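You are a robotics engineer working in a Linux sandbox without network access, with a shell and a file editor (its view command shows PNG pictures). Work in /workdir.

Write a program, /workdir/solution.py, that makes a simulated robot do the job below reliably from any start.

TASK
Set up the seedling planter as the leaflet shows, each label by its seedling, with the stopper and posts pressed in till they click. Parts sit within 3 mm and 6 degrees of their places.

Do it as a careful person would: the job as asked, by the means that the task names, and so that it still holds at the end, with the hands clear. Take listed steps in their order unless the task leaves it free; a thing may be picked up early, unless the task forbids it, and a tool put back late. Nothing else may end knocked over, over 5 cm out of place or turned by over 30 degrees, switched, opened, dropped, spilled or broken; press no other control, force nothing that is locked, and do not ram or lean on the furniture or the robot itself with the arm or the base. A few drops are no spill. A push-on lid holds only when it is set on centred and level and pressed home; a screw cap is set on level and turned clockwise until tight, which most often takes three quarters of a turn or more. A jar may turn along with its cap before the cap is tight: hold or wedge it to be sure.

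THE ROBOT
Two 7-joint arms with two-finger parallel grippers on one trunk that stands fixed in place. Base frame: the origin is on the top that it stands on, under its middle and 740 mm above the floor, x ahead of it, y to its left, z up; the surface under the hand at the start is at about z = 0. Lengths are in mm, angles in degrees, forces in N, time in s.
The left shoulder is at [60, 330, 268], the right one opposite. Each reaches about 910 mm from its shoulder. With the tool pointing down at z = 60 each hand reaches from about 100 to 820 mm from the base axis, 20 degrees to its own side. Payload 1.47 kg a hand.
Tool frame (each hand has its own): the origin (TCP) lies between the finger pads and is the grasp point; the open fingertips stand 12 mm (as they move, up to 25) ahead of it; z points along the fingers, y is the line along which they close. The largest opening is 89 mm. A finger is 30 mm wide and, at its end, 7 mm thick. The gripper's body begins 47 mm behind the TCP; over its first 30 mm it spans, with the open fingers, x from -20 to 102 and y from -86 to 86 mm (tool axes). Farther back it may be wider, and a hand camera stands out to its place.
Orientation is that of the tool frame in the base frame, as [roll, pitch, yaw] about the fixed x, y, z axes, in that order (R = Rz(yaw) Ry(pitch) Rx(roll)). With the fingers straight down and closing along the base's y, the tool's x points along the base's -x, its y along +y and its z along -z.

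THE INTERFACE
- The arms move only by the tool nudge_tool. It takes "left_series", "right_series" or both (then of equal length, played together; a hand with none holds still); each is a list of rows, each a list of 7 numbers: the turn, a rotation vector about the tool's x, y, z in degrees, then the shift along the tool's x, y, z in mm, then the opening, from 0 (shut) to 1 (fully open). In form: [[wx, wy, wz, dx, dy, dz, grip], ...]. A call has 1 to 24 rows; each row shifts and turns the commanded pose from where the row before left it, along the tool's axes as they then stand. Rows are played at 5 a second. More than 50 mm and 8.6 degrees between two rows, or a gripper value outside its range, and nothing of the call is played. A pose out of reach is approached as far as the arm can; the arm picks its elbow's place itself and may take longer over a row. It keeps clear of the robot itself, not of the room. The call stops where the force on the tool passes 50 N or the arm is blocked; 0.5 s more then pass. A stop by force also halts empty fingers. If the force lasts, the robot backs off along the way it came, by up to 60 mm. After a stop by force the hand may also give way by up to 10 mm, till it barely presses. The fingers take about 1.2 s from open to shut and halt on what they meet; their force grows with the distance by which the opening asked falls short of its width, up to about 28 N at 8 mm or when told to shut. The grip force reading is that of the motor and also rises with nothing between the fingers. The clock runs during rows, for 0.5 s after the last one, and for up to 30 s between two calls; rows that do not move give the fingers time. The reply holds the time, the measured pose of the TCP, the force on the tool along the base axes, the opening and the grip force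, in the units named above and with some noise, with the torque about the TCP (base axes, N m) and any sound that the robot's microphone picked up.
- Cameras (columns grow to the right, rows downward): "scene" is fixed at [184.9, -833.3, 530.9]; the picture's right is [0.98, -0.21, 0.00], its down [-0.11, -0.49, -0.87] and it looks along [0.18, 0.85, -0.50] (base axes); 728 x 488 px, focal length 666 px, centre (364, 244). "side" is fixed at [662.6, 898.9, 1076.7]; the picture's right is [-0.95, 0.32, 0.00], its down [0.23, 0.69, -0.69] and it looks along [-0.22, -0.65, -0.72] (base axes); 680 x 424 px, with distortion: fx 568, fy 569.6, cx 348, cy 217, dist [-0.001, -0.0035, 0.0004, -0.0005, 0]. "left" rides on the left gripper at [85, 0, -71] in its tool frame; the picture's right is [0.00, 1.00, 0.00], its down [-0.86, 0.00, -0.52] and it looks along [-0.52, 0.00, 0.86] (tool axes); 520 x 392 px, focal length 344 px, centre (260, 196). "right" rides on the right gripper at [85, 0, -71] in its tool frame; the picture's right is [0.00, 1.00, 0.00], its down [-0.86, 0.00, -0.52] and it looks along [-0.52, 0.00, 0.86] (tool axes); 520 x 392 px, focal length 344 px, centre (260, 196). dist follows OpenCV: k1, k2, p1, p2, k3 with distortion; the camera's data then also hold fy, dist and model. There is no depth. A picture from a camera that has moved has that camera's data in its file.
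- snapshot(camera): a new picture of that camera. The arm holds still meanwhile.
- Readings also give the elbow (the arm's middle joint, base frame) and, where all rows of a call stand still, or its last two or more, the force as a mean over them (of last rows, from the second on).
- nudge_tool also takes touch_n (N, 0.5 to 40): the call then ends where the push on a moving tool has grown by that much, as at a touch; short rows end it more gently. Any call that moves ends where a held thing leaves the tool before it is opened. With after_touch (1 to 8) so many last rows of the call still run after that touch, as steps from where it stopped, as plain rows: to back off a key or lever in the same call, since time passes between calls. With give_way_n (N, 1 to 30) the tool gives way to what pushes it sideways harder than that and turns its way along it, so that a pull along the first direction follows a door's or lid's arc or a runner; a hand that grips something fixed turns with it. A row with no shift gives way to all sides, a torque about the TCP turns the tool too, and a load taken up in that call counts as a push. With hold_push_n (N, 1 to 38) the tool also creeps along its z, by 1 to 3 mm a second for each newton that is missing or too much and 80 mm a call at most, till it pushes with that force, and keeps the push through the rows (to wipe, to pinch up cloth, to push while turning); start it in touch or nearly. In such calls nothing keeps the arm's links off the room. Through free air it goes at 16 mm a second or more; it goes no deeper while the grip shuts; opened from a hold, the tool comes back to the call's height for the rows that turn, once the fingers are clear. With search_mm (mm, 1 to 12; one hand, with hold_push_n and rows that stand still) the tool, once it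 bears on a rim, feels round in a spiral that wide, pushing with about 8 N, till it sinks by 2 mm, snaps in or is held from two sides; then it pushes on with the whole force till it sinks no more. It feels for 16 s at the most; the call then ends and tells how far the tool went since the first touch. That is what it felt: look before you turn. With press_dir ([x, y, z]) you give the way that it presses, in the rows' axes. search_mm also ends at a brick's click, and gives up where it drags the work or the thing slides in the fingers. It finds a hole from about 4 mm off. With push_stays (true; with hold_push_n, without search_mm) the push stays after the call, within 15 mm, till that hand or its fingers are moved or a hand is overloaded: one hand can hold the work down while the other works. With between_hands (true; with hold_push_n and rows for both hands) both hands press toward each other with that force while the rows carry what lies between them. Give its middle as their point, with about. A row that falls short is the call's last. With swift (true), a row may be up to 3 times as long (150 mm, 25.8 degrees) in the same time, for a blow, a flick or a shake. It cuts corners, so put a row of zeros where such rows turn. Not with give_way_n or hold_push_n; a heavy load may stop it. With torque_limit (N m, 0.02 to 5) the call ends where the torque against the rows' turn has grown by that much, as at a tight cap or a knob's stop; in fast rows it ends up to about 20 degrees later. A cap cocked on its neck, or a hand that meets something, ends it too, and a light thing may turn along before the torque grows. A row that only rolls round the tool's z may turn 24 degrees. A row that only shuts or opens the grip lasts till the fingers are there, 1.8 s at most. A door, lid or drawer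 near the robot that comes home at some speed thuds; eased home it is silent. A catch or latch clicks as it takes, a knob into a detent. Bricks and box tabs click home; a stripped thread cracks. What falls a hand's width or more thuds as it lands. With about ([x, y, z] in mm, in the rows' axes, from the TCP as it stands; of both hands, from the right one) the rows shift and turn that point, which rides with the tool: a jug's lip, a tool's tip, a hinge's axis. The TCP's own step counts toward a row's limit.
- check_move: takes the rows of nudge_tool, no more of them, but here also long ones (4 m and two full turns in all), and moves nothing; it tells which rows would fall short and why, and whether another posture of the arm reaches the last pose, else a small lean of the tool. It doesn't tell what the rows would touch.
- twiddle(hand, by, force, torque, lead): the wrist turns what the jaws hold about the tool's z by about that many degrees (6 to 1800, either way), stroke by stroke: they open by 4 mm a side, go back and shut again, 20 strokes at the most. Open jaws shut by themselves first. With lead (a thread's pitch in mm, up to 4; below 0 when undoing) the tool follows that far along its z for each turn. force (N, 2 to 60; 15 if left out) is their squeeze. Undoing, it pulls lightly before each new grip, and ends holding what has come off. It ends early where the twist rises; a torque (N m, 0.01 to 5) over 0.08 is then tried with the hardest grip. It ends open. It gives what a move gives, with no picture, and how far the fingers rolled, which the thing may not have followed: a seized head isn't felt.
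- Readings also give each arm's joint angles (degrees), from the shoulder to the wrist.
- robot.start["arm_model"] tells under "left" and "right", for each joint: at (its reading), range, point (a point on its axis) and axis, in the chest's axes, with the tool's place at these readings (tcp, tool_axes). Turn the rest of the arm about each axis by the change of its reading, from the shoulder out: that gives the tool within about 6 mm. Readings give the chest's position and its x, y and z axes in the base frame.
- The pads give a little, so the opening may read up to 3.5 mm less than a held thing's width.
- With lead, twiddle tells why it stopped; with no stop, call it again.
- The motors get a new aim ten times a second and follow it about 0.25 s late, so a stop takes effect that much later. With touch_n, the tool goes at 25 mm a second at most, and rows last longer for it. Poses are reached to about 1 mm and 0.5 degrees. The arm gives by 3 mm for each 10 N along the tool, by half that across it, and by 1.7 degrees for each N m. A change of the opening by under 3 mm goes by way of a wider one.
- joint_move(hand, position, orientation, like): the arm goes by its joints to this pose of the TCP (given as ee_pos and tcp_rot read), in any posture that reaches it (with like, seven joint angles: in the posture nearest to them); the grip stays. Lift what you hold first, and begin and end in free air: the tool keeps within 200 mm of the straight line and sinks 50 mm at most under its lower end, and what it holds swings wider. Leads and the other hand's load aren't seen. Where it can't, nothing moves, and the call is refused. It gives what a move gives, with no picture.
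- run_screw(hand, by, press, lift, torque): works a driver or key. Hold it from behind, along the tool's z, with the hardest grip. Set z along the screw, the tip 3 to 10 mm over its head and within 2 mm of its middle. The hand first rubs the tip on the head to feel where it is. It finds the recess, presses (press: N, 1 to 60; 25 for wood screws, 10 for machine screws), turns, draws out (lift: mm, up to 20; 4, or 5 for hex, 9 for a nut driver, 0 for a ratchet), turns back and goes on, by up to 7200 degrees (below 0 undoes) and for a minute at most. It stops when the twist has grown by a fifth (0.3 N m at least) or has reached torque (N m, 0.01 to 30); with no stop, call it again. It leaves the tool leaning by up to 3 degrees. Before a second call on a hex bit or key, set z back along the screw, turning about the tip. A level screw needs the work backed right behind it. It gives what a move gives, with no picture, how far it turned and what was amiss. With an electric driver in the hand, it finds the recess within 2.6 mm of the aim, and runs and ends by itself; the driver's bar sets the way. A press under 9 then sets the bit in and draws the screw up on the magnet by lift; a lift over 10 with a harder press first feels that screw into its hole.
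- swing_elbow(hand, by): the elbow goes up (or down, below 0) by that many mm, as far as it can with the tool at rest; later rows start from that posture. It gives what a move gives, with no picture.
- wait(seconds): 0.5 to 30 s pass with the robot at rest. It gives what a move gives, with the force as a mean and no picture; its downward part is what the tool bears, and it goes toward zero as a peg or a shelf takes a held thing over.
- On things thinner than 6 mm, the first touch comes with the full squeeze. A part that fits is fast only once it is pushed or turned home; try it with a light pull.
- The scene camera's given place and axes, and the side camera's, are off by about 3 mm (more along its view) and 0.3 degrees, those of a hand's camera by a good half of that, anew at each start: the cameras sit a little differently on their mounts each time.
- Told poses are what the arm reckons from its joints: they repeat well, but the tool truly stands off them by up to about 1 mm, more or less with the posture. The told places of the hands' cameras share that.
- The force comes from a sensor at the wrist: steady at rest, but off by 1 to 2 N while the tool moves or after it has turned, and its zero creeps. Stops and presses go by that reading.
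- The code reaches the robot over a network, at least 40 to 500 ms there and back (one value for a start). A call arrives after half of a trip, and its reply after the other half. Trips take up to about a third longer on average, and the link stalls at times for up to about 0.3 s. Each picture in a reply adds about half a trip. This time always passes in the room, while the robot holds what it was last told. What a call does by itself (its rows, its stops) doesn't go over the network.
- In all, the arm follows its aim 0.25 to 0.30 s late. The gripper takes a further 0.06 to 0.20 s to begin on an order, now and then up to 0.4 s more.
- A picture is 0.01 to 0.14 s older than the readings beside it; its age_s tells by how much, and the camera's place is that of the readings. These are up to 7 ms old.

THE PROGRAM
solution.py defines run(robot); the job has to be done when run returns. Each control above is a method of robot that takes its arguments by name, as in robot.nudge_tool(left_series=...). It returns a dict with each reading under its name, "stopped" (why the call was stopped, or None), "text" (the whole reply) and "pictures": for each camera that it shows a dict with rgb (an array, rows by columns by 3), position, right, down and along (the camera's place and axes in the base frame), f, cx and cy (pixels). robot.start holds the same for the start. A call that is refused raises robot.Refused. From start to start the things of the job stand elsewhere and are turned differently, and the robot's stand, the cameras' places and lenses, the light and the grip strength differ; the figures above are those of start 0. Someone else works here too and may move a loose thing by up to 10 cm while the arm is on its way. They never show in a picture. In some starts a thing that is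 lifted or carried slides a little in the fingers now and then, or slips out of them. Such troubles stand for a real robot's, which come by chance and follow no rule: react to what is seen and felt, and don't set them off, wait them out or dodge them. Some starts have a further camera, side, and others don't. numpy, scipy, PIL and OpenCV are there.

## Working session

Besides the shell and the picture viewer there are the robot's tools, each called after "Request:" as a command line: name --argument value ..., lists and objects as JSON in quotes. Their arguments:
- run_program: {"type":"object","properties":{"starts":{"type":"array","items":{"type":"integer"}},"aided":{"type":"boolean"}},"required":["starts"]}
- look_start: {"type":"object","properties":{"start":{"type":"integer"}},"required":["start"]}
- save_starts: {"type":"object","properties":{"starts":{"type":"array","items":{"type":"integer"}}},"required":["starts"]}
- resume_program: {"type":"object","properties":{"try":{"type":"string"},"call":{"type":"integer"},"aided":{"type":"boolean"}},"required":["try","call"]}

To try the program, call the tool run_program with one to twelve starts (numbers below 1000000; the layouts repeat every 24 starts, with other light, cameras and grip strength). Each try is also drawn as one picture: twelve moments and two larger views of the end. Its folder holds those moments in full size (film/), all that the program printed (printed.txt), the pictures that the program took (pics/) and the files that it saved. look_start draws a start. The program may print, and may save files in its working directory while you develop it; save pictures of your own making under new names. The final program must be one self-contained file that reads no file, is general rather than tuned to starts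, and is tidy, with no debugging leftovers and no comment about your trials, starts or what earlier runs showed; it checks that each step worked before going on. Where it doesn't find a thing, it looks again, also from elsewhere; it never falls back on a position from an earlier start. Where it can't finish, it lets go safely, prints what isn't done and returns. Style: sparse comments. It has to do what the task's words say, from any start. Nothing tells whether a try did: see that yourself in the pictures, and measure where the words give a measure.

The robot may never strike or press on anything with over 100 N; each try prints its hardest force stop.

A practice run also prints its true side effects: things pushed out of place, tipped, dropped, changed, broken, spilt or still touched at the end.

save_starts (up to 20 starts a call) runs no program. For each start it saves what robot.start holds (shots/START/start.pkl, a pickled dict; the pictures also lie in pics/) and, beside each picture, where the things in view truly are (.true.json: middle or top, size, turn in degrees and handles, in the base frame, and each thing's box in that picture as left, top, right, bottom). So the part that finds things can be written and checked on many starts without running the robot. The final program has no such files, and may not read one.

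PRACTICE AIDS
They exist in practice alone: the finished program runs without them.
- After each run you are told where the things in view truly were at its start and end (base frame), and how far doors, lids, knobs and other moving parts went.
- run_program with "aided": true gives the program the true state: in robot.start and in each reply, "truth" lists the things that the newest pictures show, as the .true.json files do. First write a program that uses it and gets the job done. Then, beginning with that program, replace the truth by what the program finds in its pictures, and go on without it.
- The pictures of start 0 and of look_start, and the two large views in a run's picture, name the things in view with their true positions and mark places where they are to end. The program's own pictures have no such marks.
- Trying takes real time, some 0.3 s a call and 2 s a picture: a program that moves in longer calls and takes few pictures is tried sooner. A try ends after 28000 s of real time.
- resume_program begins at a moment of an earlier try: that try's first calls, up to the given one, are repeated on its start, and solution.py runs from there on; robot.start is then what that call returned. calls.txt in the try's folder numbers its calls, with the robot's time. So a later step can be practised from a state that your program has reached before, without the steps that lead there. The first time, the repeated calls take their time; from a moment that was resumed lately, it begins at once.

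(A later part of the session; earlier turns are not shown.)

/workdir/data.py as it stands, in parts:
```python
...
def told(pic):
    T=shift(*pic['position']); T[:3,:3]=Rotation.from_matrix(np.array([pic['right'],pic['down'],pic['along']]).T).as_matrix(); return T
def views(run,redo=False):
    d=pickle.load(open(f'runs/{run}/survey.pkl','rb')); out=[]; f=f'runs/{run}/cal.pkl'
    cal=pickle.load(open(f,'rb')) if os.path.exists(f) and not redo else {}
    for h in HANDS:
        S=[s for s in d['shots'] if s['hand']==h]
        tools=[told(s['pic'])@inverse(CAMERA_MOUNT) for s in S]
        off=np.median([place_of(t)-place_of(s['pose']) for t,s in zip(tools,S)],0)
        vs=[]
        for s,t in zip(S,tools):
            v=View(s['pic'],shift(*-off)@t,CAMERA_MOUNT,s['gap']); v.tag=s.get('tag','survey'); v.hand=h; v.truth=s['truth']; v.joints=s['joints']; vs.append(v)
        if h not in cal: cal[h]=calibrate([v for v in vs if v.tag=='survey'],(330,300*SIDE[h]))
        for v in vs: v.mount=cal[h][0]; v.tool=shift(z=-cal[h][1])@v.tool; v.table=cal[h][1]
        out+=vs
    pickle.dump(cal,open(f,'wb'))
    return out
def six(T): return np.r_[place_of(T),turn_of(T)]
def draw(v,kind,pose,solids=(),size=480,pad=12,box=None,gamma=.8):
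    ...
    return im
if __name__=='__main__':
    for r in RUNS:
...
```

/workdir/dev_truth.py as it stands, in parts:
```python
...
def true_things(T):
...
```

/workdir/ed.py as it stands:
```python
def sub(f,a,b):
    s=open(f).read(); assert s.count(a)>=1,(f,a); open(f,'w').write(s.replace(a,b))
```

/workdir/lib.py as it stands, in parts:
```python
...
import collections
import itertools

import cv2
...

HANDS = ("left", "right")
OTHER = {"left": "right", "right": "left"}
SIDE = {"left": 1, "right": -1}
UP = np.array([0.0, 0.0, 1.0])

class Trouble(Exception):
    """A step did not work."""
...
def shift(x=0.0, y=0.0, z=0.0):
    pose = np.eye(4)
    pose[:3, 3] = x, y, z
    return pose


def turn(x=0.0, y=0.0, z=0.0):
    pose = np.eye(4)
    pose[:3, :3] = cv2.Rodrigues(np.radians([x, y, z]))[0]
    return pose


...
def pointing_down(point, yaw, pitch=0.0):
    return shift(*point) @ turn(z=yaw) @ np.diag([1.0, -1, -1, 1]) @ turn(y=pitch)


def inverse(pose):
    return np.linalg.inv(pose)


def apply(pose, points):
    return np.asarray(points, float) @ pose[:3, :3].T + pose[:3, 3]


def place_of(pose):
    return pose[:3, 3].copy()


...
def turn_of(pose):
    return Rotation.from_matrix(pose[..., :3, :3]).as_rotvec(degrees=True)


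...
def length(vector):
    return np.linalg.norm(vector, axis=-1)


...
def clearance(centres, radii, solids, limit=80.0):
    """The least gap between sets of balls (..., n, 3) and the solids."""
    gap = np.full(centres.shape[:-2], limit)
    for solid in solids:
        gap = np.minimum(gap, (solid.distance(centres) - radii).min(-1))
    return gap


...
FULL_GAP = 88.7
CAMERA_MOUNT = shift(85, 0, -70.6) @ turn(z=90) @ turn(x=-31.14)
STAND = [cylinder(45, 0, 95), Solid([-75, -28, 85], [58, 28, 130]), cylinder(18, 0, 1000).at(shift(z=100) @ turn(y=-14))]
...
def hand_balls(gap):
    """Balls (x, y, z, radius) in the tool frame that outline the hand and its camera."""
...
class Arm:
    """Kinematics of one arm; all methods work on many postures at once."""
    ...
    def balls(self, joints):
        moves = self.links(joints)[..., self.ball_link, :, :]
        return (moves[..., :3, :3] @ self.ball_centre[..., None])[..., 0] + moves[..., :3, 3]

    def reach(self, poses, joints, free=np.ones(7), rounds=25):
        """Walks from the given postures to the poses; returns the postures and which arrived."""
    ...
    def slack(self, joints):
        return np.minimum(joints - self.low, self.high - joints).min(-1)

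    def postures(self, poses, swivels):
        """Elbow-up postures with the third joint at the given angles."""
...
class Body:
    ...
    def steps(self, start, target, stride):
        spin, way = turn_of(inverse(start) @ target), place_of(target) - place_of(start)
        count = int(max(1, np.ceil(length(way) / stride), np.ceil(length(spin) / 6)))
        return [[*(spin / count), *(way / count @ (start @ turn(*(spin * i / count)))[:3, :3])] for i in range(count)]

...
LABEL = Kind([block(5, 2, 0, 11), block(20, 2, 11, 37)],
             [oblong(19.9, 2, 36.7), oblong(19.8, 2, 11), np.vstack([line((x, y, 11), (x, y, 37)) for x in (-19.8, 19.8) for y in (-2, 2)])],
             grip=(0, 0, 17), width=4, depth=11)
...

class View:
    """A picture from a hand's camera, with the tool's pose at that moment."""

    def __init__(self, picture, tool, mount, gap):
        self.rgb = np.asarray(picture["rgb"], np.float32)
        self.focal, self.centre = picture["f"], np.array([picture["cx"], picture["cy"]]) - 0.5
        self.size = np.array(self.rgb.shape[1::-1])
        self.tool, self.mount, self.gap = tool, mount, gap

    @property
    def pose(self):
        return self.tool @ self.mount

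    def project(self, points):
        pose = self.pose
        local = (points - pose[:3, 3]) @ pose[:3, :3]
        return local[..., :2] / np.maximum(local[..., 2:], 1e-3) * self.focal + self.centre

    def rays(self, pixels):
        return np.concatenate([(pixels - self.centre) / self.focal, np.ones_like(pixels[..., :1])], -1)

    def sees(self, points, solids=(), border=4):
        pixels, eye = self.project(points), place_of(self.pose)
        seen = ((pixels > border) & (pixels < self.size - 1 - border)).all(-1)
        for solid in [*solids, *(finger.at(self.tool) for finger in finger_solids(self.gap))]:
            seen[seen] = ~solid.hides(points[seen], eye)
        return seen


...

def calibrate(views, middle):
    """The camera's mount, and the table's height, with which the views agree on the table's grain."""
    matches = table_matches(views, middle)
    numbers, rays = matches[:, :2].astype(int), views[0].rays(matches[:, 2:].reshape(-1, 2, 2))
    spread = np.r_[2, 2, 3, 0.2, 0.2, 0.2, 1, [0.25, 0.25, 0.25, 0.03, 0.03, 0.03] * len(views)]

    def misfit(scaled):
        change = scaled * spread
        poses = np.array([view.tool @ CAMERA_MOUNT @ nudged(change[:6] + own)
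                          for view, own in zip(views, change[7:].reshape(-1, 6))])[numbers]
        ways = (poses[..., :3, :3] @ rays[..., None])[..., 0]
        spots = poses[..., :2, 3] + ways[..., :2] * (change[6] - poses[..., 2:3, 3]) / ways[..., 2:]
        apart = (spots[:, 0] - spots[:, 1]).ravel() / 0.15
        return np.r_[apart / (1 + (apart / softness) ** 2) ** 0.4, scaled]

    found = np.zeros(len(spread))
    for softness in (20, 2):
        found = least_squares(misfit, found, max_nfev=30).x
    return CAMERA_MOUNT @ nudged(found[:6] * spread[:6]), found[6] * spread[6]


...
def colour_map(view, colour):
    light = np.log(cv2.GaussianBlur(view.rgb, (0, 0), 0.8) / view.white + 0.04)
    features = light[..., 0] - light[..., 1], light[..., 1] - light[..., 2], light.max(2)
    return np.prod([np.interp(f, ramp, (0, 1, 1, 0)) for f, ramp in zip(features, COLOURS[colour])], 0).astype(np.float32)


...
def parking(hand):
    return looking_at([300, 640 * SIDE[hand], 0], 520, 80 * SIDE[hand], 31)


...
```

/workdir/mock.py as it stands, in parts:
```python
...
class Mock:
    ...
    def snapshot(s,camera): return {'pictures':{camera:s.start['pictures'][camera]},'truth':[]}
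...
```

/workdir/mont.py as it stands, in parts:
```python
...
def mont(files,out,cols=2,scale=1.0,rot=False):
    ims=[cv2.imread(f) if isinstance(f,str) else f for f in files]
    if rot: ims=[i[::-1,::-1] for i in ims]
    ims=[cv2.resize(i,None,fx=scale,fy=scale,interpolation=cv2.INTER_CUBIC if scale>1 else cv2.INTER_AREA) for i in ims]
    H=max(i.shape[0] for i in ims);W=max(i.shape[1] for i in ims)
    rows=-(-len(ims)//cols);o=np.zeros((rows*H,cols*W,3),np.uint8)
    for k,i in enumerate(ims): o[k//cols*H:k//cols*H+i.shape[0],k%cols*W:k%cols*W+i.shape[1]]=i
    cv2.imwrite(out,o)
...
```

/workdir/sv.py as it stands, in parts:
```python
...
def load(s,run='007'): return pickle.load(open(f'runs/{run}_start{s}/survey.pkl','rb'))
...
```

View /workdir/v/a.png

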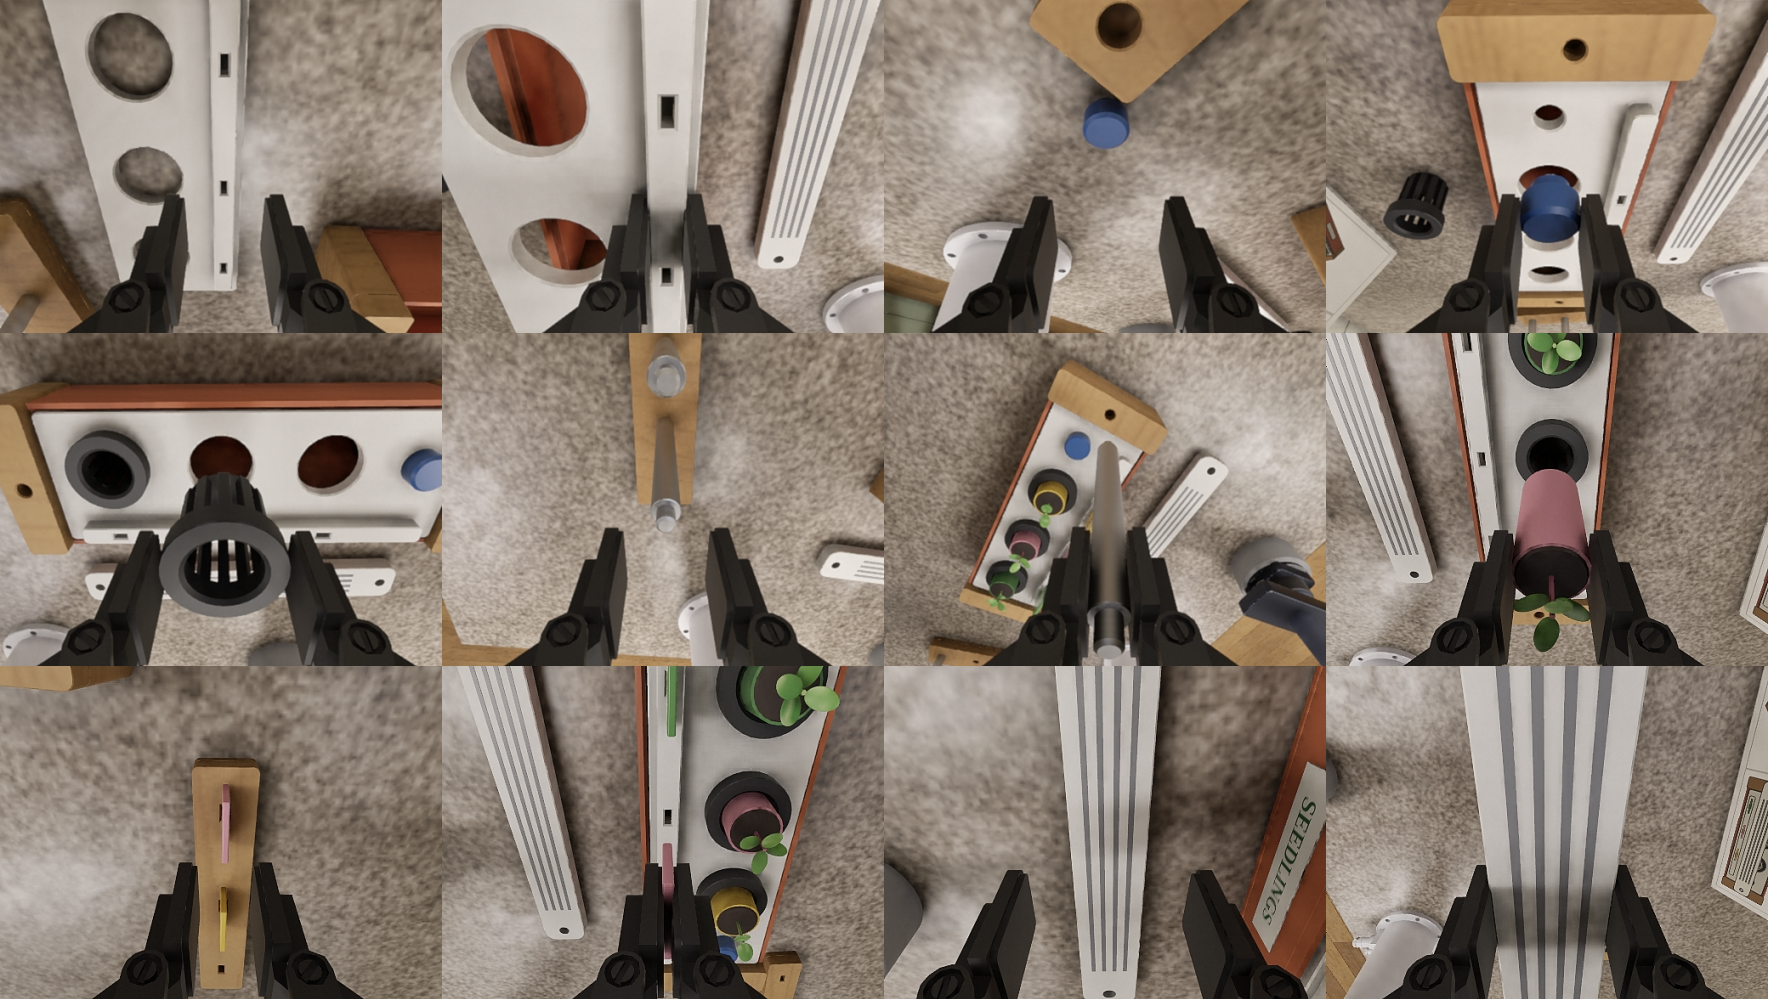

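```bash
cd /workdir && mkdir -p old && cp -r src old/src1 && cp lib.py old/lib1.py && cat > src/20_motion.py <<'E'
# ---------------------------------------------------------------- moving

class Body:
    """The robot's calls, with the latest readings and a count of the clicks heard."""

    def __init__(self, robot):
        self.robot, self.reading, self.clicks = robot, robot.start, 0
        self.hands = right, left = Hand(self, "right", -1), Hand(self, "left", 1)
        left.other, right.other = right, left

    def call(self, control, **arguments):
        self.reading = getattr(self.robot, control)(**arguments)
        self.clicks += bool(re.search(r"heard:.*(snap|click)", self.reading["text"]))
        for hand in self.hands:
            lag = inverse(hand.aim) @ hand.pose
            if length(place_of(lag)) > 1.3 or length(turn_of(lag)) > 0.6:
                hand.aim = hand.pose
        return self.reading["stopped"]


class Hand:
    """One arm with its gripper and camera; aim and gap are what it was last told."""

    def __init__(self, body, name, side):
        self.body, self.name, self.side = body, name, side
        self.arm = Arm(body.reading["arm_model"][name], shift(*body.reading["chest position"]))
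        self.camera = Camera()
        self.aim, self.gap, self.held, self.other = self.pose, self.opening, None, None
        self.parking = pointing_down([240, 720 * side, 420], 65 * side)
        self.parked = self.arm.postures(self.parking[None], np.zeros(1))[0][0]
        self.refused = []

    def read(self, name):
        return np.array(self.body.reading[f"{self.name}_{name}"])

    @property
    def pose(self):
        pose = shift(*self.read("ee_pos") - self.camera.table * UP)
        pose[:3, :3] = Rotation.from_euler("xyz", self.read("tcp_rot"), degrees=True).as_matrix()
        return pose

    @property
    def joints(self):
        return self.read("joint angles")

    @property
    def opening(self):
        return float(self.read("opening").clip(0, FULL_GAP))

    def look(self):
        self.body.call("wait", seconds=0.5)
        return View(self.body.robot.snapshot(camera=self.name)["pictures"][self.name], self.pose, self.camera, self.opening)

    def play(self, steps, **options):
        """Plays steps (turn and shift in the tool's axes); returns why they stopped, if they did."""
        grip = float(np.clip(self.gap / FULL_GAP, 0, 1))
        for first in range(0, len(steps), 24):
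            rows = [[*map(float, step), grip] for step in steps[first:first + 24]]
            for row in rows:
                self.aim = self.aim @ shift(*row[3:6]) @ turn(*row[:3])
            try:
                stopped = self.body.call("nudge_tool", **{self.name + "_series": rows}, **options)
            except self.body.robot.Refused as refusal:
                stopped = str(refusal)
            if stopped:
                self.aim = self.pose
                return stopped
        return None

    def glide(self, target, stride=30.0, **options):
        spin, way = turn_of(inverse(self.aim) @ target), place_of(target) - place_of(self.aim)
        count = int(max(1, np.ceil(length(way) / stride), np.ceil(length(spin) / 6)))
        return self.play([[*(spin / count), *(way / count @ (self.aim @ turn(*(spin * i / count)))[:3, :3])]
                          for i in range(count)], **options)

    def move(self, target, stride=30.0, **options):
        stopped = self.glide(target, stride, **options)
        if stopped:
            raise Trouble(f"the {self.name} hand was stopped: {stopped}")

    def settle(self, target, way=-UP):
        """Creeps up to a pose along a way, working off the arm's dead band; returns the aim that gives the pose."""
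        aim = target
        for left in (8, 6, 4, 2, 0):
            self.move(shift(*-left * way) @ aim, 12)
            self.body.call("wait", seconds=0.5)
            off, twist = place_of(target) - place_of(self.pose), turn_of(inverse(self.pose) @ target)
            off -= way * (off @ way)
            if length(off) < 0.3 and length(twist) < 0.35:
                break
            aim = shift(*0.8 * off) @ aim @ turn(*0.5 * twist)
        return aim

    def set_gap(self, gap):
        self.gap = gap
        self.play([[0] * 6])

    def outline(self, joints, gap=None):
        """Centres and radii of the balls of the arm, the hand and, unless a gap is given, its load."""
        tool = hand_balls(self.opening if gap is None else gap)
        if gap is None and self.held:
            tool = np.vstack([tool, np.pad(apply(self.held.local, self.held.kind.points), ((0, 0), (0, 1)))])
        poses = self.arm.pose(joints)
        centres = tool[:, :3] @ np.swapaxes(poses[..., :3, :3], -1, -2) + poses[..., None, :3, 3]
        return np.concatenate([self.arm.balls(joints), centres], -2), np.r_[self.arm.ball_radius, tool[:, 3]]

    def self_clearance(self, centres, radii, other_outline):
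        """The gap to the stand, the arm's own foot and upper arm, and the other arm; links keep further apart."""
        tool = len(self.arm.ball_radius)
        gap = np.minimum(clearance(centres, radii, STAND + self.other.arm.column),
                         clearance(centres[..., tool:, :], radii[tool:], self.arm.column))
        own = length(centres[..., tool:, None, :] - centres[..., None, :3, :]) - radii[tool:, None] - radii[:3]
        theirs, their_radii = other_outline
        apart = length(centres[..., None, :] - theirs) - 1.35 * (radii[:, None] + their_radii)
        apart += 30 * (radii[:, None] + their_radii < 20)
        return np.minimum(gap, np.minimum(own.min((-1, -2)) + 15, apart.min((-1, -2))))

    def room(self, joints, solids):
        """For each posture, the gap to the solids or to the robot itself."""
        centres, radii = self.outline(joints)
        return np.minimum(clearance(centres[..., 2:, :], radii[2:], solids),
                          self.self_clearance(centres, radii, self.other.outline(self.other.joints)) + 10)

    def posture_for(self, pose, solids):
        swivels = np.array([0.0, -30, 30, -60, 60])
        joints, reached = self.arm.postures(np.array([pose] * len(swivels)), swivels)
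        good = np.flatnonzero(reached & (self.room(joints, solids) > 15))
        return joints[good[0]] if len(good) else None

    def raised(self, joints, height):
        pose = self.arm.pose(joints)
        if pose[2, 3] > height - 15:
            return []
        pose[2, 3] = height
        lifted, reached = self.arm.reach(pose[None], joints[None])
        return [lifted[0]] if reached[0] and self.arm.slack(lifted[0]) > 1 else []

    def routes(self, goal, solids):
        """Ways through joint space to the goal that keep clear of everything, the lowest first."""
        start = self.joints
        least = self.room(np.array([start, goal]), solids).min()
        wanted = min(25.0, least - 0.2 * abs(least) - 1)
        middle = (start + goal) / 2
        middle[:6] = middle[0] + middle[2], -12, 0, 100, 0, 90
        for detour, height in itertools.product(([], [middle]), (0, 170, 220, 280, 350, 420, 490)):
            stops = [start, *self.raised(start, height), *detour, *self.raised(goal, height), goal]
            legs = [(a, b, abs(b - a)) for a, b in zip(stops, stops[1:])]
            if all(self.room(np.linspace(a, b, int(span.max() / 3) + 2), solids).min() >= wanted for a, b, span in legs):
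                yield [stop for a, b, span in legs for stop in np.linspace(a, b, int(span[:6].max() / 65) + 2)[1:]]

    def swing(self, pose, joints):
        with warnings.catch_warnings(record=True):
            angles = Rotation.from_matrix(pose[:3, :3]).as_euler("xyz", degrees=True)
        stopped = self.body.call("joint_move", hand=self.name, position=(place_of(pose) + self.camera.table * UP).tolist(),
                                 orientation=angles.tolist(), like=joints.tolist())
        self.aim = self.pose
        if stopped:
            raise Trouble(f"the {self.name} arm was stopped on its way: {stopped}")

    def travel(self, pose, solids, joints=None):
        """Goes through free air to a pose."""
        joints = self.posture_for(pose, solids) if joints is None else joints
        if joints is None:
            raise Trouble(f"the {self.name} hand has no room at {place_of(pose).round()}")
        for skipped in (0, 3, 5, 7, 11):
            route = next(itertools.islice(self.routes(joints, solids), skipped, None), None)
            if route is None:
                break
            with contextlib.suppress(self.body.robot.Refused):
                for stop in route[:-1]:
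                    self.swing(self.arm.pose(stop), stop)
                return self.swing(pose, joints)
        self.refused.append(joints)
        raise Trouble(f"the {self.name} arm finds no way to {place_of(pose).round()}")

    def park(self, solids):
        if abs(self.joints - self.parked).max() > 15:
            self.travel(self.parking, solids, self.parked)
E
python3 - <<'E'
from ed import sub
sub('src/00_geometry.py','import itertools\n','import contextlib\nimport itertools\nimport re\nimport warnings\n')
sub('src/00_geometry.py','''HANDS = ("left", "right")
OTHER = {"left": "right", "right": "left"}
SIDE = {"left": 1, "right": -1}
''','')
sub('src/40_seeing.py','''class View:''','''class Camera:
    """A hand's camera: its mount, the table's tint in its pictures, and the table's height as its arm reckons."""

    def __init__(self):
        self.mount, self.tint, self.table = CAMERA_MOUNT, np.ones(3), 0.0

    def calibrate(self, views, middle):
        self.tint = np.median([view.grey / view.grey[1] for view in views], 0)
        self.mount, self.table = fit_mount(views, middle)
        for view in views:
            view.tool[2, 3] -= self.table


class View:''')
sub('src/40_seeing.py','''    def __init__(self, picture, tool, mount, gap):''','''    def __init__(self, picture, tool, camera, gap):''')
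sub('src/40_seeing.py','''        self.tool, self.mount, self.gap = tool, mount, gap
''','''        self.tool, self.camera, self.gap = shift(*place_of(tool)), camera, gap
        axes = np.array([picture["right"], picture["down"], picture["along"]]).T
        self.tool[:3, :3] = Rotation.from_matrix(axes).as_matrix() @ CAMERA_MOUNT[:3, :3].T
        some = self.rgb[::4, ::4].reshape(-1, 3)
        greys = some[(some.min(1) > 0.6 * some.max(1)) & (some.max(1) > 55)]
        self.grey = 1.07 * np.percentile(greys if len(greys) else some + 1, 35, axis=0)
''')
sub('src/40_seeing.py','self.tool @ self.mount','self.tool @ self.camera.mount')
sub('src/40_seeing.py','def calibrate(views, middle):','def fit_mount(views, middle):')
sub('src/50_finding.py','view.white','(view.camera.tint * view.grey[1])')
s=open('data.py').read()
a=s.index('def views('); b=s.index('def six(')
s=s[:a]+'''HANDS=('left','right'); SIDE=dict(left=1,right=-1)
def views(run):
    d=pickle.load(open(f'runs/{run}/survey.pkl','rb')); out=[]; cal=pickle.load(open(f'runs/{run}/cal.pkl','rb'))
    for h in HANDS:
        cam=Camera(); cam.mount,cam.table=cal[h]; vs=[]
        for s in d['shots']:
            if s['hand']==h:
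                v=View(s['pic'],shift(z=-cam.table)@s['pose'],cam,s['gap']); v.tag=s.get('tag','survey'); v.hand=h; v.truth=s['truth']; v.joints=s['joints']; vs.append(v)
        cam.tint=np.median([v.grey/v.grey[1] for v in vs if v.tag=='survey'],0); out+=vs
    return out
def all_true(VS): return true_things({(t['name'],tuple(np.round(np.array(t['centre'])/3))):t for s in VS for t in s.truth}.values())
'''+s[b:]
a=s.index("if __name__"); b=s.index("NAMES=")
open('data.py','w').write(s[:a]+s[b:])
E
./build.sh; python3 -c "
from data import *
VS=views('007_start10'); T=all_true(VS); ims=[]
for t in T:
  if t.kind is LABEL:
    for v in VS:
        e=apply(inverse(t.pose),place_of(v.pose)); c=apply(t.pose,[0,0,24])
        if abs(e[1])/length(e)>.3 and v.sees(c[None])[0] and length(e)<600:
            im=draw(v,LABEL,shift(5000)@t.pose,box=[*v.project(c),44],size=240); cv2.putText(im,'%d'%e[1],(5,20),0,.7,(0,0,255),2); ims.append(im)
mont(ims,'v/a.png',6,1)
"
```

```text
Traceback (most recent call last):
  File "<string>", line 2, in <module>
    from data import *
  File "/workdir/data.py", line 1, in <module>
    from lib import *
  File "/workdir/lib.py", line 803, in <module>
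    class Planner:
  File "/workdir/lib.py", line 841, in Planner
    def plan(self, kind, pose, goal, solids, pitches, hands=HANDS):
                                                            ^^^^^
NameError: name 'HANDS' is not defined. Did you mean: 'ENDS'?
```

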